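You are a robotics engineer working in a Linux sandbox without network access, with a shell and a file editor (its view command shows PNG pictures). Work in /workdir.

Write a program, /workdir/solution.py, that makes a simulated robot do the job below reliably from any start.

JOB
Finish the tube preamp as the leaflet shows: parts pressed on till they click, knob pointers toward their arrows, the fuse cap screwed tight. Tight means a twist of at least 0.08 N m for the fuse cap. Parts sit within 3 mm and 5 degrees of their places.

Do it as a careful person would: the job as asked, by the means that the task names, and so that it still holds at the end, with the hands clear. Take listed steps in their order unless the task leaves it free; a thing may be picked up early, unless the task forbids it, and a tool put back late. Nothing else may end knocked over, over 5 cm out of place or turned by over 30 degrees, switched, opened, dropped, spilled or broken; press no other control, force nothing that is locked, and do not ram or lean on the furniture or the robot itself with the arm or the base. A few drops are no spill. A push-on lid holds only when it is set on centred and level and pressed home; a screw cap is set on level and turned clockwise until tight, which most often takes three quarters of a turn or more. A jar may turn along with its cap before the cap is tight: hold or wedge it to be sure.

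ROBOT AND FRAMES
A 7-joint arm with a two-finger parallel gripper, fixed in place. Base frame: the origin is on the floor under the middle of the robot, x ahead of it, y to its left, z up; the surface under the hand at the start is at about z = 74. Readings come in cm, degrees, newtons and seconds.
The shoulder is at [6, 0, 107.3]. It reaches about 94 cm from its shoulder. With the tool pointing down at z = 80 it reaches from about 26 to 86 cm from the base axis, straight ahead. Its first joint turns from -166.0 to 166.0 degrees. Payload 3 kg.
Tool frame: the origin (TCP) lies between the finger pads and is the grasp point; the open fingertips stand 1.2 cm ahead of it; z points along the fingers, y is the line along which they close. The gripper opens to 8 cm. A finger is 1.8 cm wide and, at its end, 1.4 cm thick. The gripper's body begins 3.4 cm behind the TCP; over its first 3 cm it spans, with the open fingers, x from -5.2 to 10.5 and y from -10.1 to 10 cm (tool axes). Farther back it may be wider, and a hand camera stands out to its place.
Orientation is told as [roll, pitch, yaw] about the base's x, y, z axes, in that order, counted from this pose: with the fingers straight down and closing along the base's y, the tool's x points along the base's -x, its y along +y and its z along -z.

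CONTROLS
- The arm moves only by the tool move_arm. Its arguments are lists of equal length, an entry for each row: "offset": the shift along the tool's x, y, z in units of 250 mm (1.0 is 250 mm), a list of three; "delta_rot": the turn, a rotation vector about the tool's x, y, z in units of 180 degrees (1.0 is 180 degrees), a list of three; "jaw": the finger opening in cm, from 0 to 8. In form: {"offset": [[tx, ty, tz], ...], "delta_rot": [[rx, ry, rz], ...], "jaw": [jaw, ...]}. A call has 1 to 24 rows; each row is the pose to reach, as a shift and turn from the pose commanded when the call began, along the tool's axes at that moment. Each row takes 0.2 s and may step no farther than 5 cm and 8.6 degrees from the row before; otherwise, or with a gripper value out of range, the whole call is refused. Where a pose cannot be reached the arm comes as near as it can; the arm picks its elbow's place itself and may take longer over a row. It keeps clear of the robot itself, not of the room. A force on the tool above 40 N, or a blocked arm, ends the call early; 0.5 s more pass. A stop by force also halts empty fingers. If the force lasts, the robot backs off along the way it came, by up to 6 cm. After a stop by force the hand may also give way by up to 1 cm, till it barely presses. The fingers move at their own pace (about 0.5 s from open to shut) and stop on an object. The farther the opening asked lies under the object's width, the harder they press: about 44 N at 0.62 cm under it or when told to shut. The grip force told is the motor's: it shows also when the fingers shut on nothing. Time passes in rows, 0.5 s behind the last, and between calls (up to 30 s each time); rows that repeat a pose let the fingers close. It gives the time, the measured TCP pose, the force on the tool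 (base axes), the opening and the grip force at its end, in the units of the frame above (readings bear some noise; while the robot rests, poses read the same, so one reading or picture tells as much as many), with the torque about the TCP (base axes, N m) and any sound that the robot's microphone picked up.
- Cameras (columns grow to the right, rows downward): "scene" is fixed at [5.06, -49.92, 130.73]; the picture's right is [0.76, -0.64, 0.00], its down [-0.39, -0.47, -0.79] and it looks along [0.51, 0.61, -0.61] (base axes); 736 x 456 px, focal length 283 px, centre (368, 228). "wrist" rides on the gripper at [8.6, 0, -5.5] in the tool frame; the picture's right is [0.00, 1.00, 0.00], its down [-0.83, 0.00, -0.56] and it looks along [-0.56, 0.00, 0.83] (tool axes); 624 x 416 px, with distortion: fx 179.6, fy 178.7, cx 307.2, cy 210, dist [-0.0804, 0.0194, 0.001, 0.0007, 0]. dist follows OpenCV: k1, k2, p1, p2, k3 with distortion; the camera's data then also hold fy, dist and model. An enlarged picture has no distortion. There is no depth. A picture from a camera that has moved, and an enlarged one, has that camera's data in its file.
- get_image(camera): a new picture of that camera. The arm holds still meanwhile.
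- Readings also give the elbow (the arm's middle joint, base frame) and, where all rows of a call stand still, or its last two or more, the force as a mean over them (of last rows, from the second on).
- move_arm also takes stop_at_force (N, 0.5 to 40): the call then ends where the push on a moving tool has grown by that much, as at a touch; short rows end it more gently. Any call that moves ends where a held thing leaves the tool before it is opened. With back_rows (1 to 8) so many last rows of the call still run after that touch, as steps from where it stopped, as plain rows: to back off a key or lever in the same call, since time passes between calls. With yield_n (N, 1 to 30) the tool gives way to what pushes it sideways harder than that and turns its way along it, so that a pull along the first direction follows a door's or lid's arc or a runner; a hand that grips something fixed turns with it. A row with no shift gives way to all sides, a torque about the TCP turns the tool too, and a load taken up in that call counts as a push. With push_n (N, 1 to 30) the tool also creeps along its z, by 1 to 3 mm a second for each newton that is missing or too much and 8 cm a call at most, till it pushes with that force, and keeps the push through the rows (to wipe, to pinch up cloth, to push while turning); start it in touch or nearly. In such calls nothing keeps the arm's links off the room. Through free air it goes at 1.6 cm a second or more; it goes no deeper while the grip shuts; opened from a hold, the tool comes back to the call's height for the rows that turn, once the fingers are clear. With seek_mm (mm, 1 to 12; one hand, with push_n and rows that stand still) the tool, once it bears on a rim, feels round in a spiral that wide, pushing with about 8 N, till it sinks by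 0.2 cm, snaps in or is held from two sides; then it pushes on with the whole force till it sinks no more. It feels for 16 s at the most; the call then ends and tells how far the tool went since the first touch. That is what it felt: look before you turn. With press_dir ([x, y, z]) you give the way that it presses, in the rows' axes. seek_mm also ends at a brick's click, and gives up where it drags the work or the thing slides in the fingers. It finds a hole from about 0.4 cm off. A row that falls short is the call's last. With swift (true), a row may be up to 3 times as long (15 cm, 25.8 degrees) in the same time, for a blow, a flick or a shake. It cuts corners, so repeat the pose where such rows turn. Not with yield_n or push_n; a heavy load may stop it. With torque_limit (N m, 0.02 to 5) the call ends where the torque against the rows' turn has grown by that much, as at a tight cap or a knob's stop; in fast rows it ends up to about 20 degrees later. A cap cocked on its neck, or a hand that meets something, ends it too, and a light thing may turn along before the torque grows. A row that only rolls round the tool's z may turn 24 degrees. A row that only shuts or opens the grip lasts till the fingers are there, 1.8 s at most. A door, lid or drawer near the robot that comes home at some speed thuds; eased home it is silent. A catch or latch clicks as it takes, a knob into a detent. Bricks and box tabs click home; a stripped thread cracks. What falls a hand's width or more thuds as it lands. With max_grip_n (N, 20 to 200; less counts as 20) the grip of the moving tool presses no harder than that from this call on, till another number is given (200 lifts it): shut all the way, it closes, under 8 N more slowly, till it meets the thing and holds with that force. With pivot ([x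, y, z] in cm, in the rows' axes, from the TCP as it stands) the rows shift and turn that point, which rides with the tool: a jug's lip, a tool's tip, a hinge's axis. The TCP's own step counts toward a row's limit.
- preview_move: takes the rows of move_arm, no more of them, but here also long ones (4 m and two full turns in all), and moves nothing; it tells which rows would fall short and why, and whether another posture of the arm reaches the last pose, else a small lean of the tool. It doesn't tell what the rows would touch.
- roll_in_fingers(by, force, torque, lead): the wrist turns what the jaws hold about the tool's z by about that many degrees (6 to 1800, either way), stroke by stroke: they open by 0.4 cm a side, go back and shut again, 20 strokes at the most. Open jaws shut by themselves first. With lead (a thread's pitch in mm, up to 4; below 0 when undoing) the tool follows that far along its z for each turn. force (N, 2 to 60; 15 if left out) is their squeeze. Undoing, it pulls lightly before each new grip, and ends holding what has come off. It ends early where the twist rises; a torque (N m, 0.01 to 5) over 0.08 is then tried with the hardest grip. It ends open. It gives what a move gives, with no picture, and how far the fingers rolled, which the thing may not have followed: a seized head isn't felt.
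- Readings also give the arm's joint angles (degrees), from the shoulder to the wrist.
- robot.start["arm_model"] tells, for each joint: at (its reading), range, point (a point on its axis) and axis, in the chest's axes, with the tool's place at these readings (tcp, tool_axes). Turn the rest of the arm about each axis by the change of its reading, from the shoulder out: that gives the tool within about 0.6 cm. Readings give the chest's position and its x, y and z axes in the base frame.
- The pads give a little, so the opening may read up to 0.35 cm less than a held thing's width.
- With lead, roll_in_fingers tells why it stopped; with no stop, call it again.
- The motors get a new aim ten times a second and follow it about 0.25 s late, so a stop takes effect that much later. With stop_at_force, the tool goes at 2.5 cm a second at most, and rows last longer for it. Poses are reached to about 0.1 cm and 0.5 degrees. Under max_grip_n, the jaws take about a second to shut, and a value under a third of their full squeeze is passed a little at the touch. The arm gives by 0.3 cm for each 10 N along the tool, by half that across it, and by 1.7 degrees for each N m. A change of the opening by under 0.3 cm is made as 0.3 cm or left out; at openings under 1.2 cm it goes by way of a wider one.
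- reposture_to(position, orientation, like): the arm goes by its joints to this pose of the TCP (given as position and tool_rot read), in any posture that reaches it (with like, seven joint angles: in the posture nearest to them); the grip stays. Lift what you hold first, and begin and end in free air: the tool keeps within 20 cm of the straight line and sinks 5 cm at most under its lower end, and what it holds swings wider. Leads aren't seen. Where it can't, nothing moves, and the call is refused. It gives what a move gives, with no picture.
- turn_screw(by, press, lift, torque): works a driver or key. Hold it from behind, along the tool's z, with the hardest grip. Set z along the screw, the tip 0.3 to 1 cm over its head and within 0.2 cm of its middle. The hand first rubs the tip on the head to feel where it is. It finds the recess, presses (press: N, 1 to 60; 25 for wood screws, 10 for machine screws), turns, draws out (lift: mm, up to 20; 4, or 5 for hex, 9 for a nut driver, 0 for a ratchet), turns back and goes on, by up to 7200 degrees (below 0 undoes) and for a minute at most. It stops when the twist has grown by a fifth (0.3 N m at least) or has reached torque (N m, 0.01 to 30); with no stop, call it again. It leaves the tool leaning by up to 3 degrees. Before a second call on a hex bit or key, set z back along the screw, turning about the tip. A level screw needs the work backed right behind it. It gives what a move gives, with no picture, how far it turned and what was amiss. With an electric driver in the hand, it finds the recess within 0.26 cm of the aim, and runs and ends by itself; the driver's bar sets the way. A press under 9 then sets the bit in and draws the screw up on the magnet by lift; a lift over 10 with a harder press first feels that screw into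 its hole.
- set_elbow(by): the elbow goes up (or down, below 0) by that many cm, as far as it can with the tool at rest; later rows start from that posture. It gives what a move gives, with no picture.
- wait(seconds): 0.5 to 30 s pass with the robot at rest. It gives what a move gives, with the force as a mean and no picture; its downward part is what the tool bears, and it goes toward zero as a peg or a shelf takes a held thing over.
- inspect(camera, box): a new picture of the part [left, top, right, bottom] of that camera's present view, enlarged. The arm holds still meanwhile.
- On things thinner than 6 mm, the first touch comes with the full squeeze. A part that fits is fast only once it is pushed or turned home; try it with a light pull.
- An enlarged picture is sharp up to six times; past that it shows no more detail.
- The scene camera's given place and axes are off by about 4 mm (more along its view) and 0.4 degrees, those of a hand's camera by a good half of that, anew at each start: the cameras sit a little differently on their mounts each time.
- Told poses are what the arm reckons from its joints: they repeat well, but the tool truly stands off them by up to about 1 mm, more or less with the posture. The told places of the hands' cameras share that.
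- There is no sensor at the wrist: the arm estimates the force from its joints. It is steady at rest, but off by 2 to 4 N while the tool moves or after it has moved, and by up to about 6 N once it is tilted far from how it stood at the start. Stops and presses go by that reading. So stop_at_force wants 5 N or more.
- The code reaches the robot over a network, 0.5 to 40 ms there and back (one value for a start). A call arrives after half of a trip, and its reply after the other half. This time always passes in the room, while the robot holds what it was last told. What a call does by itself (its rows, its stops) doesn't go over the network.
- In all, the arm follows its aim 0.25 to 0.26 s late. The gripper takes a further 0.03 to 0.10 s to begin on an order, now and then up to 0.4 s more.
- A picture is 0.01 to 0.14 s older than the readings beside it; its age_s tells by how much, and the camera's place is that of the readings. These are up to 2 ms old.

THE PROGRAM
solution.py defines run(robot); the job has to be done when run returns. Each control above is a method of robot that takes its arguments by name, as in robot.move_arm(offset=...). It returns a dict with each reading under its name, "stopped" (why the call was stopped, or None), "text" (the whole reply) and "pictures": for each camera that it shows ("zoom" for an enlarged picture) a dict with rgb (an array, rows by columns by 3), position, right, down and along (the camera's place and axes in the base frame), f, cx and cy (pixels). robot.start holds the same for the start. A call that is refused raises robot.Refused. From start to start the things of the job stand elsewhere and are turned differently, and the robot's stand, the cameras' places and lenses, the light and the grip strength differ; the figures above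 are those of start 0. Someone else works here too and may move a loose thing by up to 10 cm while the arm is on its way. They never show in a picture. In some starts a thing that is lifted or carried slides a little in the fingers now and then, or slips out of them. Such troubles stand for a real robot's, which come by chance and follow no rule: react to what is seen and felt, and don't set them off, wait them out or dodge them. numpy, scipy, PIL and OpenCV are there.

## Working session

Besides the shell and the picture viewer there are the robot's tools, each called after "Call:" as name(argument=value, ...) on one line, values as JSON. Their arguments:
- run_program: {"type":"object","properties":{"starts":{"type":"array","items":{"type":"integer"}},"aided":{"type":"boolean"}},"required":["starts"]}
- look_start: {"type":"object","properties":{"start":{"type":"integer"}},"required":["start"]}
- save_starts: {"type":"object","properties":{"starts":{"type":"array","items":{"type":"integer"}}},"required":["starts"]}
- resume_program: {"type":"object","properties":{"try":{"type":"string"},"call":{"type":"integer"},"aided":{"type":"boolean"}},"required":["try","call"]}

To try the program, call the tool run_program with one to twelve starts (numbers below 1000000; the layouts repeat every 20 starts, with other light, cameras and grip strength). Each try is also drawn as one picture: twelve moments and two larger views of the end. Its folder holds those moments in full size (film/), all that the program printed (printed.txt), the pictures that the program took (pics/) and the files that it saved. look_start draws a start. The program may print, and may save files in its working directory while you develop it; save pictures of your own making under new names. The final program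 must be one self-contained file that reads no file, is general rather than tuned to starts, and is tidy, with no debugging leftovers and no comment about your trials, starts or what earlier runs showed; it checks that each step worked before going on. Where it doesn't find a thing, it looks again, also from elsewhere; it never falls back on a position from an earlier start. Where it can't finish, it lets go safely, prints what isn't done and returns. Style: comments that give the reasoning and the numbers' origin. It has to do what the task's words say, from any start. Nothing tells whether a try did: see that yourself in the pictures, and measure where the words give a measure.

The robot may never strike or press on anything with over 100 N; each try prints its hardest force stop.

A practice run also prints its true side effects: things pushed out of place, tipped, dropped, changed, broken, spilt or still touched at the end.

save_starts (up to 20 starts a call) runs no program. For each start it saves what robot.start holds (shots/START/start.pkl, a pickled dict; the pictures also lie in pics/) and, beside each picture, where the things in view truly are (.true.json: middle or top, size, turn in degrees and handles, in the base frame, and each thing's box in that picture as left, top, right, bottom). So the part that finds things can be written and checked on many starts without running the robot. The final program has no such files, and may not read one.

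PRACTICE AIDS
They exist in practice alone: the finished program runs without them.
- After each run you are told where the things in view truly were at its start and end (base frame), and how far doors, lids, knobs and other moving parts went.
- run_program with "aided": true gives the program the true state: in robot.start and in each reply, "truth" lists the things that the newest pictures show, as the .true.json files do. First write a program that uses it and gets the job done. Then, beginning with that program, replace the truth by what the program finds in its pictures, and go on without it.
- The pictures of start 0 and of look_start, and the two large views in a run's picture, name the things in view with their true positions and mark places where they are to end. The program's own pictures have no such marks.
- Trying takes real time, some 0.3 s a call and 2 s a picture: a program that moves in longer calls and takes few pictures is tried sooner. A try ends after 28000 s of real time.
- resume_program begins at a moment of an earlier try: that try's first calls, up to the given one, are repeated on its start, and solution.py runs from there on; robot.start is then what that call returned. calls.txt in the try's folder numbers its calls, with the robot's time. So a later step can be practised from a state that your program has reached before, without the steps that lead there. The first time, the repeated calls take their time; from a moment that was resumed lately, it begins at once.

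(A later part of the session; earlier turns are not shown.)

Call:
run_program(starts=[212,213,214,215,216,217,218,219,220,221,222,223])

```text
start 212: the program ran to its end; ended at 1037 s after 652 calls; force stops 0; side effects: none; picture: runs/041_start212/film.png
truly, at the start (base frame, cm): preamp chassis middle [34.0, 48.3, 78.9], turned 26.0 degrees; small tube middle [19.3, 62.9, 75.8], turned 65.0 degrees; small tube middle [19.3, 81.0, 75.1], turned 124.0 degrees; small tube middle [32.3, 80.4, 75.5], turned -138.0 degrees; tube shield middle [22.4, 64.6, 77.2], turned -45.0 degrees; tube shield middle [27.4, 69.5, 77.2], turned -45.0 degrees; tube shield middle [32.3, 74.5, 77.2], turned -45.0 degrees; large tube middle [68.5, 39.7, 78.9], turned -45.0 degrees; plug-in transformer middle [63.9, 44.3, 77.9], turned -45.0 degrees; gain knob middle [58.5, 39.0, 75.5], turned -45.0 degrees; level knob middle [53.6, 34.1, 75.5], turned -45.0 degrees; fuse cap middle [62.5, 33.7, 76.1], turned -45.0 degrees
truly, at the end (base frame, cm): preamp chassis middle [33.9, 48.3, 78.9], turned 26.0 degrees; small tube middle [30.3, 46.6, 81.8], turned -32.0 degrees; small tube middle [24.9, 44.0, 81.8], turned -104.0 degrees; small tube middle [35.7, 49.2, 81.8], turned -116.0 degrees; tube shield middle [35.7, 49.2, 81.7], turned 60.0 degrees; tube shield middle [30.3, 46.6, 81.7], turned -4.0 degrees; tube shield middle [24.9, 44.0, 81.7], turned 55.0 degrees; large tube middle [31.6, 53.2, 83.2], turned 51.0 degrees; plug-in transformer middle [25.4, 50.0, 82.2], turned 51.0 degrees; gain knob middle [28.4, 40.1, 80.0], turned 26.0 degrees; level knob middle [35.7, 43.6, 80.0], turned 26.0 degrees; fuse cap middle [44.2, 48.8, 80.9], turned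 -87.0 degrees; fittings tray middle [60.8, 36.8, 74.9], turned -45.0 degrees; tube tray middle [25.5, 72.1, 74.9], turned -45.0 degrees; preamp leaflet middle [61.9, 74.8, 87.3], turned -40.0 degrees
The preamp is finished.

start 213: the program ran to its end; ended at 1006 s after 612 calls; force stops 0; side effects: none; picture: runs/041_start213/film.png
truly, at the start (base frame, cm): preamp chassis middle [71.0, 2.8, 78.9], turned -102.0 degrees; small tube middle [75.0, 41.8, 75.1], turned 130.0 degrees; small tube middle [63.9, 19.7, 75.8], turned -114.0 degrees; small tube middle [76.9, 23.1, 75.5], turned 122.0 degrees; tube shield middle [61.5, 24.8, 77.2], turned -90.0 degrees; tube shield middle [68.5, 24.8, 77.2], turned -90.0 degrees; tube shield middle [75.4, 25.0, 77.2], turned -90.0 degrees; large tube middle [76.5, -25.4, 78.9], turned -90.0 degrees; plug-in transformer middle [76.5, -18.8, 77.9], turned -90.0 degrees; gain knob middle [69.0, -18.8, 75.5], turned -90.0 degrees; level knob middle [62.0, -18.8, 75.5], turned -90.0 degrees; fuse cap middle [68.0, -25.4, 76.1], turned -90.0 degrees; fittings tray middle [69.0, -22.0, 74.9], turned -90.0 degrees
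truly, at the end (base frame, cm): preamp chassis middle [71.0, 2.8, 78.9], turned -102.0 degrees; small tube middle [71.8, 6.7, 81.8], turned 161.0 degrees; small tube middle [70.5, 0.9, 81.8], turned -41.0 degrees; small tube middle [73.1, 12.6, 81.8], turned -91.0 degrees; tube shield middle [71.8, 6.7, 81.7], turned -102.0 degrees; tube shield middle [70.5, 0.9, 81.7], turned -12.0 degrees; tube shield middle [73.1, 12.6, 81.7], turned 98.0 degrees; large tube middle [76.2, 1.7, 83.2], turned 53.0 degrees; plug-in transformer middle [77.5, 8.5, 82.2], turned 53.0 degrees; gain knob middle [67.9, 12.2, 80.0], turned -102.0 degrees; level knob middle [66.2, 4.4, 80.0], turned -102.0 degrees; fuse cap middle [65.0, -5.6, 80.9], turned -18.0 degrees; tube tray middle [69.0, 28.0, 74.9], turned -90.0 degrees; preamp leaflet middle [97.6, 4.1, 87.3], turned -90.0 degrees; fittings tray middle [69.0, -22.0, 74.9], turned -90.0 degrees; yellow plug middle [88.7, 30.0, 75.1], turned -90.0 degrees
The preamp is finished.

start 214: the program ran to its end; ended at 891 s after 564 calls; force stops 0; side effects: none; picture: runs/041_start214/film.png
truly, at the start (base frame, cm): preamp chassis middle [56.2, 9.8, 78.9], turned -17.0 degrees; small tube middle [49.6, 33.1, 75.0], turned 178.0 degrees; small tube middle [67.2, 39.5, 75.9], turned -90.0 degrees; small tube middle [71.2, 42.4, 75.5], turned 143.0 degrees; tube shield middle [56.5, 29.8, 77.2], turned -90.0 degrees; tube shield middle [63.5, 29.8, 77.2], turned -90.0 degrees; tube shield middle [70.5, 29.8, 77.2], turned -90.0 degrees; large tube middle [71.5, -20.4, 78.9], turned -90.0 degrees; plug-in transformer middle [71.5, -13.8, 77.9], turned -90.0 degrees; gain knob middle [64.0, -13.8,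 75.5], turned -90.0 degrees; level knob middle [57.0, -13.8, 75.5], turned -90.0 degrees; fuse cap middle [63.0, -20.4, 76.1], turned -90.0 degrees; tube tray middle [64.0, 33.0, 74.9], turned -90.0 degrees
truly, at the end (base frame, cm): preamp chassis middle [56.1, 9.8, 78.9], turned -17.0 degrees; small tube middle [46.6, 12.7, 81.8], turned 135.0 degrees; small tube middle [58.0, 9.2, 81.8], turned -25.0 degrees; small tube middle [52.3, 11.0, 81.8], turned 179.0 degrees; tube shield middle [46.6, 12.7, 81.7], turned 173.0 degrees; tube shield middle [52.3, 11.0, 81.7], turned -166.0 degrees; tube shield middle [58.0, 9.2, 81.7], turned 43.0 degrees; large tube middle [57.7, 15.0, 83.2], turned 179.0 degrees; plug-in transformer middle [50.9, 16.8, 82.2], turned 38.0 degrees; gain knob middle [46.5, 7.5, 80.0], turned -17.0 degrees; level knob middle [54.2, 5.2, 80.0], turned -18.0 degrees; fuse cap middle [64.0, 3.2, 80.9], turned 142.0 degrees; fittings tray middle [64.0, -17.0, 74.9], turned -90.0 degrees; tube tray middle [64.0, 33.0, 74.9], turned -90.0 degrees; preamp leaflet middle [92.4, 8.9, 87.3], turned -91.0 degrees; green plug middle [83.7, -18.0, 75.1], turned -90.0 degrees
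The preamp is finished.

start 215: the program ran to its end; ended at 968 s after 621 calls; force stops 0; side effects: none; picture: runs/041_start215/film.png
truly, at the start (base frame, cm): preamp chassis middle [77.3, 13.8, 78.9], turned -178.0 degrees; small tube middle [79.5, 24.1, 75.0], turned 67.0 degrees; small tube middle [78.8, 27.2, 75.0], turned -72.0 degrees; small tube middle [67.2, 23.3, 75.0], turned -104.0 degrees; tube shield middle [71.5, 34.8, 77.2], turned -90.0 degrees; tube shield middle [78.5, 34.8, 77.2], turned -90.0 degrees; tube shield middle [85.5, 34.8, 77.2], turned -90.0 degrees; large tube middle [85.9, -13.8, 78.9], turned -85.0 degrees; plug-in transformer middle [85.2, -7.2, 77.9], turned -85.0 degrees; gain knob middle [77.8, -7.9, 75.5], turned -85.0 degrees; level knob middle [70.8, -8.6, 75.5], turned -85.0 degrees; fuse cap middle [77.4, -14.6, 76.1], turned -85.0 degrees
truly, at the end (base frame, cm): preamp chassis middle [77.2, 13.8, 78.9], turned -178.0 degrees; small tube middle [81.2, 13.9, 81.8], turned 48.0 degrees; small tube middle [75.2, 13.7, 81.8], turned 162.0 degrees; small tube middle [87.2, 14.1, 81.8], turned 40.0 degrees; tube shield middle [87.2, 14.1, 81.7], turned 132.0 degrees; tube shield middle [81.2, 13.9, 81.7], turned -28.0 degrees; tube shield middle [75.2, 13.7, 81.7], turned -59.0 degrees; large tube middle [77.4, 8.4, 83.2], turned 67.0 degrees; plug-in transformer middle [84.4, 8.8, 82.2], turned -153.0 degrees; gain knob middle [85.6, 19.0, 80.0], turned -179.0 degrees; level knob middle [77.6, 18.8, 80.0], turned -178.0 degrees; fuse cap middle [67.6, 17.5, 80.9], turned 133.0 degrees; tube tray middle [79.0, 38.0, 74.9], turned -90.0 degrees; preamp leaflet middle [105.1, 14.6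, 87.3], turned -87.0 degrees; yellow plug middle [98.7, 40.0, 75.1], turned -90.0 degrees; fittings tray middle [78.1, -11.1, 74.9], turned -85.0 degrees
The preamp is finished.

start 216: the program ran to its end; ended at 1005 s after 646 calls; force stops 0; side effects: none; picture: runs/041_start216/film.png
truly, at the start (base frame, cm): preamp chassis middle [64.2, 3.4, 78.9], turned 92.0 degrees; fuse middle [55.5, -25.4, 76.1], turned -90.0 degrees; small tube middle [53.0, 32.5, 75.5], turned 0.0 degrees; small tube middle [74.0, 33.9, 75.9], turned -148.0 degrees; small tube middle [74.4, 25.5, 75.8], turned 116.0 degrees; tube shield middle [56.5, 24.8, 77.2], turned -90.0 degrees; tube shield middle [63.5, 24.8, 77.2], turned -90.0 degrees; tube shield middle [70.5, 24.8, 77.2], turned -90.0 degrees; large tube middle [71.5, -25.4, 78.9], turned -90.0 degrees; plug-in transformer middle [71.5, -18.8, 77.9], turned -90.0 degrees; gain knob middle [64.0, -18.8, 75.5], turned -90.0 degrees; level knob middle [57.0, -18.8, 75.5], turned -90.0 degrees; fuse cap middle [63.0, -25.4, 76.1], turned -90.0 degrees; tube tray middle [64.0, 28.0, 74.9], turned -90.0 degrees; teal t-shirt middle [67.2, 58.2, 78.8], its own corners (two of the hem, then the upper outer ends) [[68.1, 48.8, 74.7], [65.3, 59.2, 74.6], [80.2, 50.1, 75.6], [61.3, 51.3, 74.5]], the middle of its top edge [70.5, 69.2, 74.9], 12% lying open
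truly, at the end (base frame, cm): preamp chassis middle [64.2, 3.5, 78.9], turned 92.0 degrees; small tube middle [64.5, -6.5, 81.8], turned 160.0 degrees; small tube middle [64.1, 5.4, 81.8], turned -49.0 degrees; small tube middle [64.3, -0.5, 81.8], turned 172.0 degrees; tube shield middle [64.5, -6.5, 81.7], turned 112.0 degrees; tube shield middle [64.1, 5.4, 81.7], turned -68.0 degrees; tube shield middle [64.3, -0.5, 81.7], turned 61.0 degrees; large tube middle [58.8, 3.3, 83.2], turned 168.0 degrees; plug-in transformer middle [59.2, -3.7, 82.2], turned -73.0 degrees; gain knob middle [69.5, -4.9, 80.0], turned 92.0 degrees; level knob middle [69.2, 3.1, 80.0], turned 93.0 degrees; fuse cap middle [67.8, 13.1, 80.9], turned -30.0 degrees; preamp leaflet middle [93.3, 2.5, 87.3], turned -89.0 degrees; fittings tray middle [64.0, -22.0, 74.9], turned -90.0 degrees; tube tray middle [63.6, 28.3, 74.9], turned -91.0 degrees; green plug middle [83.7, -23.0, 75.1], turned -90.0 degrees
Trying again: the fingers did not get hold of the small tube.
The preamp is finished.

start 217: the program ran to its end; ended at 1027 s after 642 calls; force stops 0; side effects: none; picture: runs/041_start217/film.png
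truly, at the start (base frame, cm): preamp chassis middle [57.9, 11.4, 78.9], turned 93.0 degrees; small tube middle [64.4, 26.4, 75.0], turned 91.0 degrees; small tube middle [48.5, 44.0, 75.1], turned 161.0 degrees; small tube middle [57.6, 32.5, 75.5], turned 94.0 degrees; tube shield middle [56.5, 34.8, 77.2], turned -90.0 degrees; tube shield middle [63.5, 34.8, 77.2], turned -90.0 degrees; tube shield middle [70.5, 34.8, 77.2], turned -90.0 degrees; large tube middle [71.5, -15.4, 78.9], turned -90.0 degrees; plug-in transformer middle [71.5, -8.8, 77.9], turned -90.0 degrees; gain knob middle [64.0, -8.8, 75.5], turned -90.0 degrees; level knob middle [57.0, -8.8, 75.5], turned -90.0 degrees; fuse cap middle [63.0, -15.4, 76.1], turned -90.0 degrees
truly, at the end (base frame, cm): preamp chassis middle [57.9, 11.4, 78.9], turned 93.0 degrees; small tube middle [58.4, 1.5, 81.8], turned 49.0 degrees; small tube middle [57.8, 13.4, 81.8], turned 161.0 degrees; small tube middle [58.1, 7.5, 81.8], turned -120.0 degrees; tube shield middle [58.4, 1.5, 81.7], turned 78.0 degrees; tube shield middle [58.1, 7.5, 81.7], turned 104.0 degrees; tube shield middle [57.8, 13.4, 81.7], turned -27.0 degrees; large tube middle [52.5, 11.2, 83.2], turned -46.0 degrees; plug-in transformer middle [53.1, 4.2, 82.2], turned 118.0 degrees; gain knob middle [63.3, 3.2, 80.0], turned 93.0 degrees; level knob middle [62.9, 11.2, 80.0], turned 93.0 degrees; fuse cap middle [61.4, 21.2, 80.9], turned 118.0 degrees; fittings tray middle [64.0, -12.0, 74.9], turned -90.0 degrees; preamp leaflet middle [93.0, 13.0, 87.3], turned -90.0 degrees; tube tray middle [64.0, 38.0, 74.9], turned -90.0 degrees; green plug middle [83.6, -13.0, 75.1], turned -90.0 degrees
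Trying again: the level knob points beside its arrow.
The preamp is finished.

start 218: the program ran to its end; ended at 1044 s after 662 calls; force stops 0; side effects: none; picture: runs/041_start218/film.png
truly, at the start (base frame, cm): preamp chassis middle [41.0, 44.4, 78.9], turned -151.0 degrees; small tube middle [18.2, 67.1, 75.9], turned -45.0 degrees; small tube middle [34.7, 77.5, 75.5], turned -155.0 degrees; small tube middle [31.2, 70.8, 75.5], turned 120.0 degrees; tube shield middle [25.9, 61.0, 77.2], turned -45.0 degrees; tube shield middle [30.9, 66.0, 77.2], turned -45.0 degrees; tube shield middle [35.8, 70.9, 77.2], turned -45.0 degrees; large tube middle [70.6, 35.5, 78.9], turned -44.0 degrees; plug-in transformer middle [65.9, 40.1, 77.9], turned -44.0 degrees; gain knob middle [60.7, 34.7, 75.5], turned -44.0 degrees; level knob middle [55.8, 29.7, 75.5], turned -44.0 degrees; fuse cap middle [64.7, 29.4, 76.1], turned -44.0 degrees; fittings tray middle [63.0, 32.5, 74.9], turned -44.0 degrees
truly, at the end (base frame, cm): preamp chassis middle [41.0, 44.4, 78.9], turned -151.0 degrees; small tube middle [44.5, 46.3, 81.8], turned 138.0 degrees; small tube middle [39.3, 43.4, 81.8], turned 161.0 degrees; small tube middle [49.7, 49.2, 81.8], turned -66.0 degrees; tube shield middle [39.3, 43.4, 81.7], turned -116.0 degrees; tube shield middle [49.7, 49.2, 81.7], turned -66.0 degrees; tube shield middle [44.5, 46.3, 81.7], turned 30.0 degrees; large tube middle [43.6, 39.7, 83.2], turned -156.0 degrees; plug-in transformer middle [49.7, 43.2, 82.2], turned 45.0 degrees; gain knob middle [46.0, 52.9, 80.0], turned -151.0 degrees; level knob middle [39.0, 49.0, 80.0], turned -151.0 degrees; fuse cap middle [30.8, 43.2, 80.9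], turned -66.0 degrees; tube tray middle [29.0, 68.6, 74.9], turned -45.0 degrees; preamp leaflet middle [66.1, 70.2, 87.3], turned -48.0 degrees; fittings tray middle [63.0, 32.5, 74.9], turned -44.0 degrees; yellow plug middle [41.5, 83.9, 75.1], turned -45.0 degrees
Trying again: the level knob points beside its arrow.
The preamp is finished.

start 219: the program ran to its end; ended at 929 s after 584 calls; force stops 0; side effects: none; picture: runs/041_start219/film.png
truly, at the start (base frame, cm): preamp chassis middle [49.3, 38.4, 78.9], turned -36.0 degrees; small tube middle [43.7, 62.0, 75.5], turned 115.0 degrees; small tube middle [50.6, 66.0, 75.8], turned 76.0 degrees; small tube middle [32.7, 42.9, 75.0], turned 87.0 degrees; tube shield middle [33.0, 54.0, 77.2], turned -45.0 degrees; tube shield middle [38.0, 58.9, 77.2], turned -45.0 degrees; tube shield middle [42.8, 64.1, 77.2], turned -46.0 degrees; large tube middle [78.9, 29.8, 78.9], turned -45.0 degrees; plug-in transformer middle [74.3, 34.5, 77.9], turned -45.0 degrees; gain knob middle [69.0, 29.2, 75.5], turned -45.0 degrees; level knob middle [64.0, 24.2, 75.5], turned -45.0 degrees; fuse cap middle [72.9, 23.8, 76.1], turned -45.0 degrees; fittings tray middle [71.2, 26.9, 74.9], turned -45.0 degrees
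truly, at the end (base frame, cm): preamp chassis middle [49.3, 38.3, 78.9], turned -36.0 degrees; small tube middle [41.2, 44.2, 81.8], turned 14.0 degrees; small tube middle [46.1, 40.7, 81.8], turned 127.0 degrees; small tube middle [50.9, 37.2, 81.8], turned 78.0 degrees; tube shield middle [41.2, 44.2, 81.7], turned -155.0 degrees; tube shield middle [46.1, 40.7, 81.7], turned 144.0 degrees; tube shield middle [50.9, 37.2, 81.7], turned 22.0 degrees; large tube middle [52.5, 42.7, 83.2], turned 159.0 degrees; plug-in transformer middle [46.7, 46.7, 82.2], turned -151.0 degrees; gain knob middle [39.5, 39.3, 80.0], turned -36.0 degrees; level knob middle [46.0, 34.6, 80.0], turned -35.0 degrees; fuse cap middle [54.7, 29.5, 80.9], turned 89.0 degrees; fittings tray middle [71.2, 26.9, 74.9], turned -45.0 degrees; tube tray middle [36.1, 61.5, 74.9], turned -45.0 degrees; preamp leaflet middle [74.5, 64.0, 87.3], turned -45.0 degrees
The preamp is finished.

start 220: the program ran to its end; ended at 955 s after 594 calls; force stops 0; side effects: none; picture: runs/041_start220/film.png
truly, at the start (base frame, cm): preamp chassis middle [54.7, 12.7, 78.9], turned -78.0 degrees; small tube middle [66.7, 29.7, 75.9], turned -108.0 degrees; small tube middle [69.3, 52.0, 75.1], turned 136.0 degrees; tube shield middle [56.5, 34.8, 77.2], turned -90.0 degrees; tube shield middle [63.5, 34.8, 77.2], turned -90.0 degrees; tube shield middle [70.5, 34.8, 77.2], turned -90.0 degrees; large tube middle [71.5, -15.4, 78.9], turned -90.0 degrees; plug-in transformer middle [71.5, -8.8, 77.9], turned -90.0 degrees; gain knob middle [64.0, -8.8, 75.5], turned -90.0 degrees; level knob middle [57.0, -8.8, 75.5], turned -90.0 degrees; fuse cap middle [63.0, -15.4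, 76.1], turned -90.0 degrees
truly, at the end (base frame, cm): preamp chassis middle [54.7, 12.7, 78.9], turned -78.0 degrees; small tube middle [52.6, 22.5, 81.8], turned -33.0 degrees; small tube middle [55.1, 10.7, 81.8], turned 80.0 degrees; small tube middle [53.9, 16.6, 81.8], turned -97.0 degrees; tube shield middle [52.6, 22.5, 81.7], turned 162.0 degrees; tube shield middle [53.9, 16.6, 81.7], turned 127.0 degrees; tube shield middle [55.1, 10.7, 81.7], turned -19.0 degrees; large tube middle [60.0, 13.8, 83.2], turned 11.0 degrees; plug-in transformer middle [58.3, 20.6, 82.2], turned 12.0 degrees; gain knob middle [48.0, 20.0, 80.0], turned -78.0 degrees; level knob middle [49.7, 12.2, 80.0], turned -78.0 degrees; fuse cap middle [52.7, 2.6, 80.9], turned 46.0 degrees; fittings tray middle [64.0, -12.0, 74.9], turned -90.0 degrees; tube tray middle [64.0, 38.0, 74.9], turned -90.0 degrees; preamp leaflet middle [91.5, 13.6, 87.3], turned -92.0 degrees
The preamp is finished.

start 221: the program ran to its end; ended at 1108 s after 693 calls; force stops 0; side effects: none; picture: runs/041_start221/film.png
truly, at the start (base frame, cm): preamp chassis middle [38.4, 48.2, 78.9], turned -43.0 degrees; small tube middle [12.6, 56.1, 75.1], turned -153.0 degrees; small tube middle [14.3, 78.9, 75.1], turned -48.0 degrees; small tube middle [36.4, 81.6, 75.0], turned 44.0 degrees; tube shield middle [22.4, 64.6, 77.2], turned -45.0 degrees; tube shield middle [27.4, 69.5, 77.2], turned -45.0 degrees; tube shield middle [32.3, 74.5, 77.2], turned -45.0 degrees; large tube middle [68.5, 39.7, 78.9], turned -45.0 degrees; plug-in transformer middle [63.9, 44.3, 77.9], turned -45.0 degrees; gain knob middle [58.5, 39.0, 75.5], turned -45.0 degrees;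 level knob middle [53.6, 34.1, 75.5], turned -45.0 degrees; fuse cap middle [62.5, 33.7, 76.1], turned -45.0 degrees; tube tray middle [25.5, 72.1, 74.9], turned -45.0 degrees
truly, at the end (base frame, cm): preamp chassis middle [38.3, 48.1, 78.9], turned -43.0 degrees; small tube middle [35.4, 50.8, 81.8], turned -97.0 degrees; small tube middle [39.8, 46.7, 81.8], turned 162.0 degrees; small tube middle [31.0, 54.9, 81.8], turned -145.0 degrees; tube shield middle [35.4, 50.8, 81.7], turned 92.0 degrees; tube shield middle [39.8, 46.7, 81.7], turned 17.0 degrees; tube shield middle [31.0, 54.9, 81.7], turned 63.0 degrees; large tube middle [42.0, 52.1, 83.2], turned 42.0 degrees; plug-in transformer middle [36.8, 56.7, 82.2], turned 43.0 degrees; gain knob middle [28.7, 50.2, 80.0], turned -43.0 degrees; level knob middle [34.6, 44.8, 80.0], turned -43.0 degrees; fuse cap middle [42.6, 38.7, 80.9], turned 164.0 degrees; fittings tray middle [60.8, 36.8, 74.9], turned -45.0 degrees; tube tray middle [25.5, 72.1, 74.9], turned -45.0 degrees; preamp leaflet middle [62.4, 75.3, 87.3], turned -49.0 degrees
Trying again: the gain knob points beside its arrow.
The preamp is finished.

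start 222: the program ran to its end; ended at 904 s after 568 calls; force stops 0; side effects: none; picture: runs/041_start222/film.png
truly, at the start (base frame, cm): preamp chassis middle [55.7, 15.6, 78.9], turned 162.0 degrees; small tube middle [59.1, 27.8, 75.1], turned -121.0 degrees; small tube middle [77.1, 44.5, 76.0], turned 2.0 degrees; small tube middle [70.2, 52.9, 75.0], turned 119.0 degrees; tube shield middle [56.5, 39.8, 77.2], turned -90.0 degrees; tube shield middle [63.5, 39.8, 77.2], turned -90.0 degrees; tube shield middle [70.5, 39.8, 77.2], turned -90.0 degrees; large tube middle [70.1, -10.5, 78.9], turned -92.0 degrees; plug-in transformer middle [70.3, -3.9, 77.9], turned -92.0 degrees; gain knob middle [62.8, -3.6, 75.5], turned -92.0 degrees; level knob middle [55.8, -3.4, 75.5], turned -92.0 degrees; fuse cap middle [61.6, -10.2, 76.1], turned -92.0 degrees; fittings tray middle [62.7, -6.8, 74.9], turned -92.0 degrees
truly, at the end (base frame, cm): preamp chassis middle [55.7, 15.6, 78.9], turned 162.0 degrees; small tube middle [53.8, 16.2, 81.8], turned 103.0 degrees; small tube middle [65.2, 12.6, 81.8], turned -46.0 degrees; small tube middle [59.5, 14.4, 81.8], turned -41.0 degrees; tube shield middle [65.2, 12.6, 81.7], turned -52.0 degrees; tube shield middle [59.5, 14.4, 81.7], turned 113.0 degrees; tube shield middle [53.8, 16.2, 81.7], turned 42.0 degrees; large tube middle [54.1, 10.5, 83.2], turned -167.0 degrees; plug-in transformer middle [60.8, 8.5, 82.2], turned 3.0 degrees; gain knob middle [65.3, 17.8, 80.0], turned 162.0 degrees; level knob middle [57.7, 20.2, 80.0], turned 162.0 degrees; fuse cap middle [47.9, 22.3, 80.9], turned 98.0 degrees; tube tray middle [64.0, 43.0, 74.9], turned -90.0 degrees; fittings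 tray middle [62.7, -6.8, 74.9], turned -92.0 degrees; preamp leaflet middle [91.6, 17.2, 87.3], turned -90.0 degrees; yellow plug middle [83.7, 45.0, 75.1], turned -90.0 degrees
The preamp is finished.

start 223: the program ran to its end; ended at 897 s after 596 calls; force stops 0; side effects: none; picture: runs/041_start223/film.png
truly, at the start (base frame, cm): preamp chassis middle [55.7, 9.7, 78.9], turned -95.0 degrees; small tube middle [72.5, 28.9, 75.5], turned 170.0 degrees; small tube middle [63.5, 36.5, 77.8], turned -90.0 degrees; small tube middle [76.4, 23.2, 75.1], turned -101.0 degrees; tube shield middle [56.5, 29.8, 77.2], turned -90.0 degrees; tube shield middle [63.5, 29.8, 77.2], turned -90.0 degrees; tube shield middle [70.3, 29.8, 77.2], turned -89.0 degrees; large tube middle [71.6, -19.9, 78.9], turned -92.0 degrees; plug-in transformer middle [71.8, -13.3, 77.9], turned -92.0 degrees; gain knob middle [64.3, -13.1, 75.5], turned -92.0 degrees; level knob middle [57.3, -12.9, 75.5], turned -92.0 degrees; fuse cap middle [63.1, -19.6, 76.1], turned -92.0 degrees; fittings tray middle [64.2, -16.3, 74.9], turned -92.0 degrees
truly, at the end (base frame, cm): preamp chassis middle [55.7, 9.7, 78.9], turned -95.0 degrees; small tube middle [56.6, 19.6, 81.8], turned 45.0 degrees; small tube middle [55.5, 7.7, 81.8], turned -91.0 degrees; small tube middle [56.1, 13.7, 81.8], turned 83.0 degrees; tube shield middle [56.1, 13.7, 81.7], turned -70.0 degrees; tube shield middle [55.5, 7.7, 81.7], turned 145.0 degrees; tube shield middle [56.6, 19.6, 81.7], turned -170.0 degrees; large tube middle [61.1, 9.2, 83.2], turned 160.0 degrees; plug-in transformer middle [61.5, 16.2, 82.2], turned 176.0 degrees; gain knob middle [51.5, 18.6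, 80.0], turned -95.0 degrees; level knob middle [50.8, 10.6, 80.0], turned -95.0 degrees; fuse cap middle [50.9, 0.6, 80.9], turned 164.0 degrees; tube tray middle [64.0, 33.0, 74.9], turned -90.0 degrees; fittings tray middle [64.2, -16.2, 74.9], turned -92.0 degrees; preamp leaflet middle [90.4, 8.5, 87.3], turned -88.0 degrees
Trying again: the small tube was not as it had been seen.
The preamp is finished.
```

```bash
cd /workdir; wc -l solution.py; md5sum solution.py; grep -nE "open\(|pickle|truth|np\.load|imread|imwrite" solution.py | head; ls runs | tail -14; ls runs/041_start216; cat runs/041_start216/printed.txt | head -60
```

```text
2200 solution.py
18132496848860d66b6d97032c45b2f9  solution.py
040_start43
040_start47
041_start212
041_start213
041_start214
041_start215
041_start216
041_start217
041_start218
041_start219
041_start220
041_start221
041_start222
041_start223
calls.txt
film
film.png
pics
printed.txt
solution.py
Trying again: the fingers did not get hold of the small tube.
The preamp is finished.
```

View /workdir/runs/041_start216/film.png

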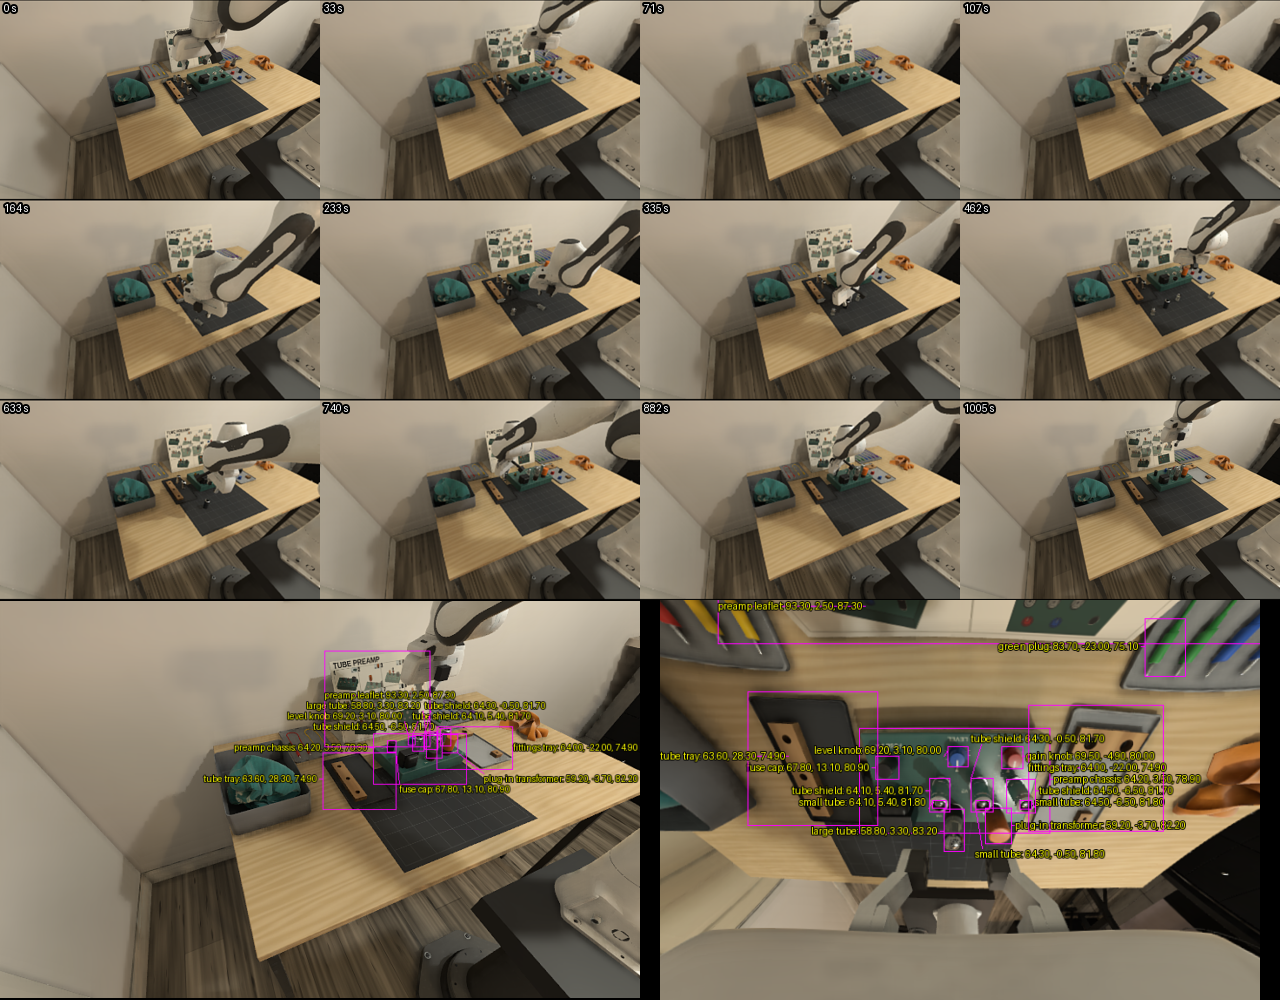

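```bash
cd /workdir; md5sum runs/041_start216/solution.py solution.py; for d in runs/041_start*; do echo $d; cat $d/printed.txt; done
```

```text
18132496848860d66b6d97032c45b2f9  runs/041_start216/solution.py
18132496848860d66b6d97032c45b2f9  solution.py
runs/041_start212
The preamp is finished.
runs/041_start213
The preamp is finished.
runs/041_start214
The preamp is finished.
runs/041_start215
The preamp is finished.
runs/041_start216
Trying again: the fingers did not get hold of the small tube.
The preamp is finished.
runs/041_start217
Trying again: the level knob points beside its arrow.
The preamp is finished.
runs/041_start218
Trying again: the level knob points beside its arrow.
The preamp is finished.
runs/041_start219
The preamp is finished.
runs/041_start220
The preamp is finished.
runs/041_start221
Trying again: the gain knob points beside its arrow.
The preamp is finished.
runs/041_start222
The preamp is finished.
runs/041_start223
Trying again: the small tube was not as it had been seen.
The preamp is finished.
```

Call:
run_program(starts=[224,225,226,227,228,229,230,231], aided=false)

```text
start 224: the program ran to its end; ended at 995 s after 616 calls; force stops 0; side effects: none; picture: runs/042_start224/film.png
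truly, at the start (base frame, cm): preamp chassis middle [55.0, 43.3, 78.9], turned 58.0 degrees; small tube middle [44.7, 47.1, 75.1], turned -22.0 degrees; small tube middle [40.3, 76.7, 75.0], turned 51.0 degrees; small tube middle [49.7, 61.7, 75.1], turned -50.0 degrees; tube shield middle [33.0, 54.0, 77.2], turned -45.0 degrees; tube shield middle [38.0, 58.9, 77.2], turned -45.0 degrees; tube shield middle [42.9, 63.9, 77.2], turned -45.0 degrees; large tube middle [78.7, 30.1, 78.9], turned -42.0 degrees; plug-in transformer middle [73.8, 34.6, 77.9], turned -42.0 degrees; gain knob middle [68.8, 29.0, 75.5], turned -42.0 degrees; level knob middle [64.1, 23.8, 75.5], turned -42.0 degrees; fuse cap middle [73.0, 23.8, 76.1], turned -42.0 degrees; tube tray middle [36.1, 61.5, 74.9], turned -45.0 degrees
truly, at the end (base frame, cm): preamp chassis middle [55.0, 43.2, 78.9], turned 58.0 degrees; small tube middle [49.7, 34.8, 81.8], turned 89.0 degrees; small tube middle [56.1, 44.9, 81.8], turned -56.0 degrees; small tube middle [52.9, 39.8, 81.8], turned 100.0 degrees; tube shield middle [49.7, 34.8, 81.7], turned -33.0 degrees; tube shield middle [56.1, 44.9, 81.7], turned 27.0 degrees; tube shield middle [52.9, 39.8, 81.7], turned 27.0 degrees; large tube middle [50.4, 46.1, 83.2], turned -111.0 degrees; plug-in transformer middle [46.9, 40.1, 82.2], turned -167.0 degrees; gain knob middle [54.7, 33.4, 80.0], turned 57.0 degrees; level knob middle [59.0, 40.1, 80.0], turned 58.0 degrees; fuse cap middle [63.5, 49.1, 80.9], turned 140.0 degrees; fittings tray middle [71.1, 26.9, 74.9], turned -42.0 degrees; preamp leaflet middle [74.6, 64.1, 87.3], turned -45.0 degrees; green plug middle [86.0, 39.4, 75.1], turned -45.0 degrees; green plug middle [88.8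, 36.5, 75.1], turned -45.0 degrees
The preamp is finished.

start 225: the program ran to its end; ended at 1009 s after 639 calls; force stops 0; side effects: none; picture: runs/042_start225/film.png
truly, at the start (base frame, cm): preamp chassis middle [63.8, 17.4, 78.9], turned 32.0 degrees; small tube middle [62.7, 47.5, 75.5], turned 0.0 degrees; small tube middle [85.3, 36.3, 76.1], turned 130.0 degrees; small tube middle [70.0, 32.7, 75.0], turned -82.0 degrees; tube shield middle [66.5, 39.8, 77.2], turned -90.0 degrees; tube shield middle [73.5, 39.8, 77.2], turned -90.0 degrees; tube shield middle [80.5, 39.8, 77.2], turned -90.0 degrees; large tube middle [80.5, -9.9, 78.9], turned -91.0 degrees; plug-in transformer middle [80.6, -3.3, 77.9], turned -91.0 degrees; gain knob middle [73.1, -3.1, 75.5], turned -91.0 degrees; level knob middle [66.1, -2.9, 75.5], turned -91.0 degrees; fuse cap middle [72.0, -9.7, 76.1], turned -91.0 degrees
truly, at the end (base frame, cm): preamp chassis middle [63.8, 17.4, 78.9], turned 32.0 degrees; small tube middle [55.3, 12.2, 81.8], turned 28.0 degrees; small tube middle [60.4, 15.3, 81.8], turned -27.0 degrees; small tube middle [65.5, 18.5, 81.8], turned -86.0 degrees; tube shield middle [65.5, 18.5, 81.7], turned 106.0 degrees; tube shield middle [60.4, 15.3, 81.7], turned 92.0 degrees; tube shield middle [55.3, 12.2, 81.7], turned 61.0 degrees; large tube middle [61.0, 22.0, 83.2], turned 8.0 degrees; plug-in transformer middle [55.1, 18.2, 82.2], turned -173.0 degrees; gain knob middle [59.2, 8.7, 80.0], turned 32.0 degrees; level knob middle [66.0, 12.9, 80.0], turned 32.0 degrees; fuse cap middle [74.0, 19.0, 80.9], turned 48.0 degrees; fittings tray middle [73.1, -6.3, 74.9], turned -91.0 degrees; preamp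 leaflet middle [101.5, 19.3, 87.3], turned -89.0 degrees; tube tray middle [74.0, 43.0, 74.9], turned -90.0 degrees; green plug middle [93.7, -8.0, 75.1], turned -90.0 degrees
The preamp is finished.

start 226: the program ran to its end; ended at 909 s after 590 calls; force stops 0; side effects: none; picture: runs/042_start226/film.png
truly, at the start (base frame, cm): preamp chassis middle [66.0, -5.2, 78.9], turned -160.0 degrees; small tube middle [57.8, 21.5, 75.5], turned 0.0 degrees; small tube middle [78.7, 12.7, 75.8], turned -166.0 degrees; small tube middle [79.4, 25.1, 76.1], turned 71.0 degrees; tube shield middle [61.5, 14.8, 77.2], turned -90.0 degrees; tube shield middle [68.5, 14.8, 77.2], turned -90.0 degrees; tube shield middle [75.5, 14.8, 77.2], turned -90.0 degrees; large tube middle [76.1, -33.8, 78.9], turned -84.0 degrees; plug-in transformer middle [75.4, -27.2, 77.9], turned -84.0 degrees; gain knob middle [67.9, -28.0, 75.5], turned -84.0 degrees; level knob middle [61.0, -28.7, 75.5], turned -84.0 degrees; fuse cap middle [67.6, -34.6, 76.1], turned -84.0 degrees; fittings tray middle [68.3, -31.1, 74.9], turned -84.0 degrees
truly, at the end (base frame, cm): preamp chassis middle [65.9, -5.2, 78.9], turned -161.0 degrees; small tube middle [69.7, -3.9, 81.8], turned -52.0 degrees; small tube middle [64.0, -5.9, 81.8], turned 89.0 degrees; small tube middle [75.4, -1.9, 81.8], turned -128.0 degrees; tube shield middle [69.7, -3.9, 81.7], turned -76.0 degrees; tube shield middle [75.4, -1.9, 81.7], turned 25.0 degrees; tube shield middle [64.0, -5.9, 81.7], turned 79.0 degrees; large tube middle [67.7, -10.3, 83.2], turned 160.0 degrees; plug-in transformer middle [74.3, -7.8, 82.2], turned -5.0 degrees; gain knob middle [72.3, 2.3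, 80.0], turned -160.0 degrees; level knob middle [64.7, -0.3, 80.0], turned -161.0 degrees; fuse cap middle [55.6, -4.6, 80.9], turned -42.0 degrees; tube tray middle [69.0, 18.0, 74.9], turned -90.0 degrees; preamp leaflet middle [97.4, -5.9, 87.3], turned -92.0 degrees; yellow plug middle [88.7, 20.0, 75.1], turned -90.0 degrees; fittings tray middle [68.3, -31.1, 74.9], turned -84.0 degrees
The preamp is finished.

start 227: the program ran to its end; ended at 898 s after 594 calls; force stops 0; side effects: none; picture: runs/042_start227/film.png
truly, at the start (base frame, cm): preamp chassis middle [66.3, 17.9, 78.9], turned -1.0 degrees; small tube middle [56.5, 46.5, 77.8], turned -90.0 degrees; small tube middle [75.7, 37.4, 76.0], turned 101.0 degrees; small tube middle [65.4, 57.9, 75.1], turned 101.0 degrees; tube shield middle [56.5, 39.8, 77.2], turned -90.0 degrees; tube shield middle [63.5, 39.8, 77.2], turned -90.0 degrees; tube shield middle [70.5, 39.8, 77.2], turned -90.0 degrees; large tube middle [70.4, -10.4, 78.9], turned -91.0 degrees; plug-in transformer middle [70.6, -3.8, 77.9], turned -91.0 degrees; gain knob middle [63.1, -3.7, 75.5], turned -91.0 degrees; level knob middle [56.1, -3.5, 75.5], turned -91.0 degrees; fuse cap middle [62.0, -10.3, 76.1], turned -91.0 degrees; fittings tray middle [63.0, -6.9, 74.9], turned -91.0 degrees
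truly, at the end (base frame, cm): preamp chassis middle [66.2, 17.9, 78.9], turned -1.0 degrees; small tube middle [68.2, 17.8, 81.8], turned 139.0 degrees; small tube middle [56.2, 18.1, 81.8], turned 120.0 degrees; small tube middle [62.2, 17.9, 81.8], turned 147.0 degrees; tube shield middle [56.2, 18.1, 81.7], turned -146.0 degrees; tube shield middle [62.2, 17.9, 81.7], turned 119.0 degrees; tube shield middle [68.2, 17.8, 81.7], turned 59.0 degrees; large tube middle [66.4, 23.3, 83.2], turned -91.0 degrees; plug-in transformer middle [59.4, 23.2, 82.2], turned -106.0 degrees; gain knob middle [57.6, 13.0, 80.0], turned -1.0 degrees; level knob middle [65.6, 12.9, 80.0], turned 0.0 degrees; fuse cap middle [75.7, 13.7, 80.9], turned -160.0 degrees; fittings tray middle [63.0, -6.9, 74.9], turned -91.0 degrees; preamp leaflet middle [92.3, 18.8, 87.3], turned -92.0 degrees; green plug middle [83.7, -8.0, 75.1], turned -90.0 degrees; green plug middle [83.7, -12.0, 75.1], turned -90.0 degrees
Trying again: the fingers did not get hold of the small tube.
Trying again: the fingers did not get hold of the small tube.
The preamp is finished.

start 228: the program ran to its end; ended at 955 s after 604 calls; force stops 0; side effects: none; picture: runs/042_start228/film.png
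truly, at the start (base frame, cm): preamp chassis middle [59.2, 34.6, 78.9], turned -165.0 degrees; small tube middle [34.4, 47.6, 75.5], turned 50.0 degrees; small tube middle [38.1, 67.8, 75.1], turned -40.0 degrees; small tube middle [55.2, 50.3, 75.1], turned -78.0 degrees; tube shield middle [40.1, 46.9, 77.2], turned -45.0 degrees; tube shield middle [45.0, 51.8, 77.2], turned -45.0 degrees; tube shield middle [50.0, 56.8, 77.2], turned -45.0 degrees; large tube middle [84.8, 21.6, 78.9], turned -46.0 degrees; plug-in transformer middle [80.2, 26.4, 77.9], turned -46.0 degrees; gain knob middle [74.8, 21.1, 75.5], turned -46.0 degrees; level knob middle [69.8, 16.2, 75.5], turned -46.0 degrees; fuse cap middle [78.7, 15.7, 76.1], turned -46.0 degrees; teal t-shirt middle [24.1, 78.1, 78.8], its own corners (two of the hem, then the upper outer ends) [[31.3, 72.0, 74.7], [22.0, 77.5, 74.6], [38.9, 81.5, 75.6], [24.8, 69.0, 74.5]], the middle of its top edge [18.6, 88.2, 74.9], 12% lying open; tube tray middle [43.1, 54.4, 74.9], turned -45.0 degrees
truly, at the end (base frame, cm): preamp chassis middle [59.3, 34.6, 78.9], turned -165.0 degrees; small tube middle [68.9, 37.2, 81.8], turned 66.0 degrees; small tube middle [57.3, 34.1, 81.8], turned -43.0 degrees; small tube middle [63.1, 35.6, 81.8], turned -63.0 degrees; tube shield middle [68.9, 37.2, 81.7], turned -180.0 degrees; tube shield middle [57.3, 34.1, 81.7], turned -105.0 degrees; tube shield middle [63.1, 35.6, 81.7], turned 70.0 degrees; large tube middle [60.7, 29.4, 83.2], turned 136.0 degrees; plug-in transformer middle [67.4, 31.4, 82.2], turned -40.0 degrees; gain knob middle [66.1, 41.6, 80.0], turned -165.0 degrees; level knob middle [58.4, 39.5, 80.0], turned -165.0 degrees; fuse cap middle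 [49.0, 36.0, 80.9], turned 141.0 degrees; preamp leaflet middle [80.0, 57.6, 87.3], turned -48.0 degrees; tube tray middle [43.1, 54.4, 74.9], turned -45.0 degrees; fittings tray middle [77.1, 18.8, 74.9], turned -46.0 degrees; green plug middle [93.1, 32.3, 75.1], turned -45.0 degrees
The preamp is finished.

start 229: the program ran to its end; ended at 953 s after 620 calls; force stops 0; side effects: none; picture: runs/042_start229/film.png
truly, at the start (base frame, cm): preamp chassis middle [56.8, 7.3, 78.9], turned -21.0 degrees; fuse middle [54.9, -20.0, 76.1], turned -92.0 degrees; small tube middle [54.7, 39.5, 75.9], turned -90.0 degrees; small tube middle [58.1, 46.8, 75.1], turned -80.0 degrees; small tube middle [73.8, 39.1, 75.9], turned -117.0 degrees; tube shield middle [56.5, 29.8, 77.2], turned -90.0 degrees; tube shield middle [63.5, 29.8, 77.2], turned -90.0 degrees; tube shield middle [70.5, 29.8, 77.2], turned -90.0 degrees; large tube middle [70.9, -20.5, 78.9], turned -92.0 degrees; plug-in transformer middle [71.1, -13.9, 77.9], turned -92.0 degrees; gain knob middle [63.6, -13.7, 75.5], turned -92.0 degrees; level knob middle [56.6, -13.5, 75.5], turned -92.0 degrees; fuse cap middle [62.4, -20.3, 76.1], turned -92.0 degrees; tube tray middle [64.0, 33.0, 74.9], turned -90.0 degrees
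truly, at the end (base frame, cm): preamp chassis middle [56.8, 7.3, 78.9], turned -21.0 degrees; small tube middle [47.5, 10.8, 81.8], turned 171.0 degrees; small tube middle [58.7, 6.6, 81.8], turned 55.0 degrees; small tube middle [53.1, 8.7, 81.8], turned -122.0 degrees; tube shield middle [47.5, 10.8, 81.7], turned -110.0 degrees; tube shield middle [53.1, 8.7, 81.7], turned 114.0 degrees; tube shield middle [58.7, 6.6, 81.7], turned 39.0 degrees; large tube middle [58.7, 12.3, 83.2], turned 130.0 degrees; plug-in transformer middle [52.1, 14.6, 82.2], turned -26.0 degrees; gain knob middle [47.1, 5.6, 80.0], turned -22.0 degrees; level knob middle [54.5, 2.8, 80.0], turned -21.0 degrees; fuse cap middle [64.2, 0.1, 80.9], turned 14.0 degrees; fittings tray middle [63.5, -16.9, 74.9], turned -92.0 degrees; preamp leaflet middle [91.3, 9.5, 87.3], turned -87.0 degrees; tube tray middle [64.0, 33.0, 74.9], turned -90.0 degrees; green plug middle [83.7, -18.0, 75.1], turned -90.0 degrees
The preamp is finished.

start 230: the program ran to its end; ended at 1086 s after 682 calls; force stops 0; side effects: none; picture: runs/042_start230/film.png
truly, at the start (base frame, cm): preamp chassis middle [61.6, 17.8, 78.9], turned 115.0 degrees; small tube middle [57.5, 49.0, 76.1], turned -59.0 degrees; small tube middle [79.5, 47.1, 75.5], turned 170.0 degrees; small tube middle [50.7, 42.1, 75.1], turned -41.0 degrees; tube shield middle [61.5, 39.8, 77.2], turned -90.0 degrees; tube shield middle [68.5, 39.8, 77.2], turned -90.0 degrees; tube shield middle [75.5, 39.8, 77.2], turned -90.0 degrees; large tube middle [76.5, -10.4, 78.9], turned -90.0 degrees; plug-in transformer middle [76.5, -3.8, 77.9], turned -90.0 degrees; gain knob middle [69.0, -3.8, 75.5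], turned -90.0 degrees; level knob middle [62.0, -3.8, 75.5], turned -90.0 degrees; fuse cap middle [68.0, -10.4, 76.1], turned -90.0 degrees
truly, at the end (base frame, cm): preamp chassis middle [61.6, 17.9, 78.9], turned 115.0 degrees; small tube middle [65.8, 8.8, 81.8], turned -104.0 degrees; small tube middle [63.3, 14.2, 81.8], turned -55.0 degrees; small tube middle [60.8, 19.7, 81.8], turned -27.0 degrees; tube shield middle [63.3, 14.2, 81.7], turned -130.0 degrees; tube shield middle [60.8, 19.7, 81.7], turned -15.0 degrees; tube shield middle [65.8, 8.8, 81.7], turned -146.0 degrees; large tube middle [56.7, 15.6, 83.2], turned 50.0 degrees; plug-in transformer middle [59.8, 9.3, 82.2], turned 170.0 degrees; gain knob middle [69.7, 12.2, 80.0], turned 115.0 degrees; level knob middle [66.4, 19.5, 80.0], turned 115.0 degrees; fuse cap middle [61.3, 28.2, 80.9], turned -9.0 degrees; preamp leaflet middle [96.7, 18.0, 87.3], turned -89.0 degrees; tube tray middle [68.8, 43.0, 74.9], turned -90.0 degrees; fittings tray middle [69.0, -7.0, 74.9], turned -90.0 degrees; green plug middle [88.7, -8.0, 75.1], turned -90.0 degrees
Trying again: the fingers did not get hold of the small tube.
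Trying again: the fingers did not get hold of the small tube.
Trying again: the fingers did not get hold of the small tube.
The preamp is finished.

start 231: the program ran to its end; ended at 1036 s after 644 calls; force stops 0; side effects: none; picture: runs/042_start231/film.png
truly, at the start (base frame, cm): preamp chassis middle [70.4, 2.4, 78.9], turned 23.0 degrees; small tube middle [77.4, 21.5, 76.0], turned 87.0 degrees; small tube middle [85.3, 33.7, 76.0], turned -110.0 degrees; small tube middle [72.8, 18.9, 75.6], turned -31.0 degrees; tube shield middle [66.5, 24.8, 77.2], turned -90.0 degrees; tube shield middle [73.5, 24.8, 77.2], turned -90.0 degrees; tube shield middle [80.5, 24.8, 77.2], turned -90.0 degrees; large tube middle [81.4, -25.0, 78.9], turned -93.0 degrees; plug-in transformer middle [81.8, -18.4, 77.9], turned -93.0 degrees; gain knob middle [74.3, -18.0, 75.5], turned -93.0 degrees; level knob middle [67.3, -17.6, 75.5], turned -93.0 degrees; fuse cap middle [73.0, -24.5, 76.1], turned -93.0 degrees
truly, at the end (base frame, cm): preamp chassis middle [70.4, 2.4, 78.9], turned 23.0 degrees; small tube middle [61.2, -1.6, 81.8], turned -62.0 degrees; small tube middle [66.7, 0.8, 81.8], turned -151.0 degrees; small tube middle [72.2, 3.2, 81.8], turned -113.0 degrees; tube shield middle [61.2, -1.6, 81.7], turned -96.0 degrees; tube shield middle [66.7, 0.8, 81.7], turned -72.0 degrees; tube shield middle [72.2, 3.2, 81.7], turned -67.0 degrees; large tube middle [68.2, 7.4, 83.2], turned 49.0 degrees; plug-in transformer middle [61.9, 4.4, 82.2], turned -141.0 degrees; gain knob middle [64.5, -5.6, 80.0], turned 24.0 degrees; level knob middle [71.9, -2.4, 80.0], turned 23.0 degrees; fuse cap middle [80.7, 2.5, 80.9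], turned 139.0 degrees; fittings tray middle [74.1, -21.2, 74.9], turned -93.0 degrees; preamp leaflet middle [103.4, 3.3, 87.3], turned -91.0 degrees; green plug middle [93.7, -23.0, 75.1], turned -90.0 degrees; tube tray middle [74.0, 28.1, 74.9], turned -90.0 degrees
The preamp is finished.
```

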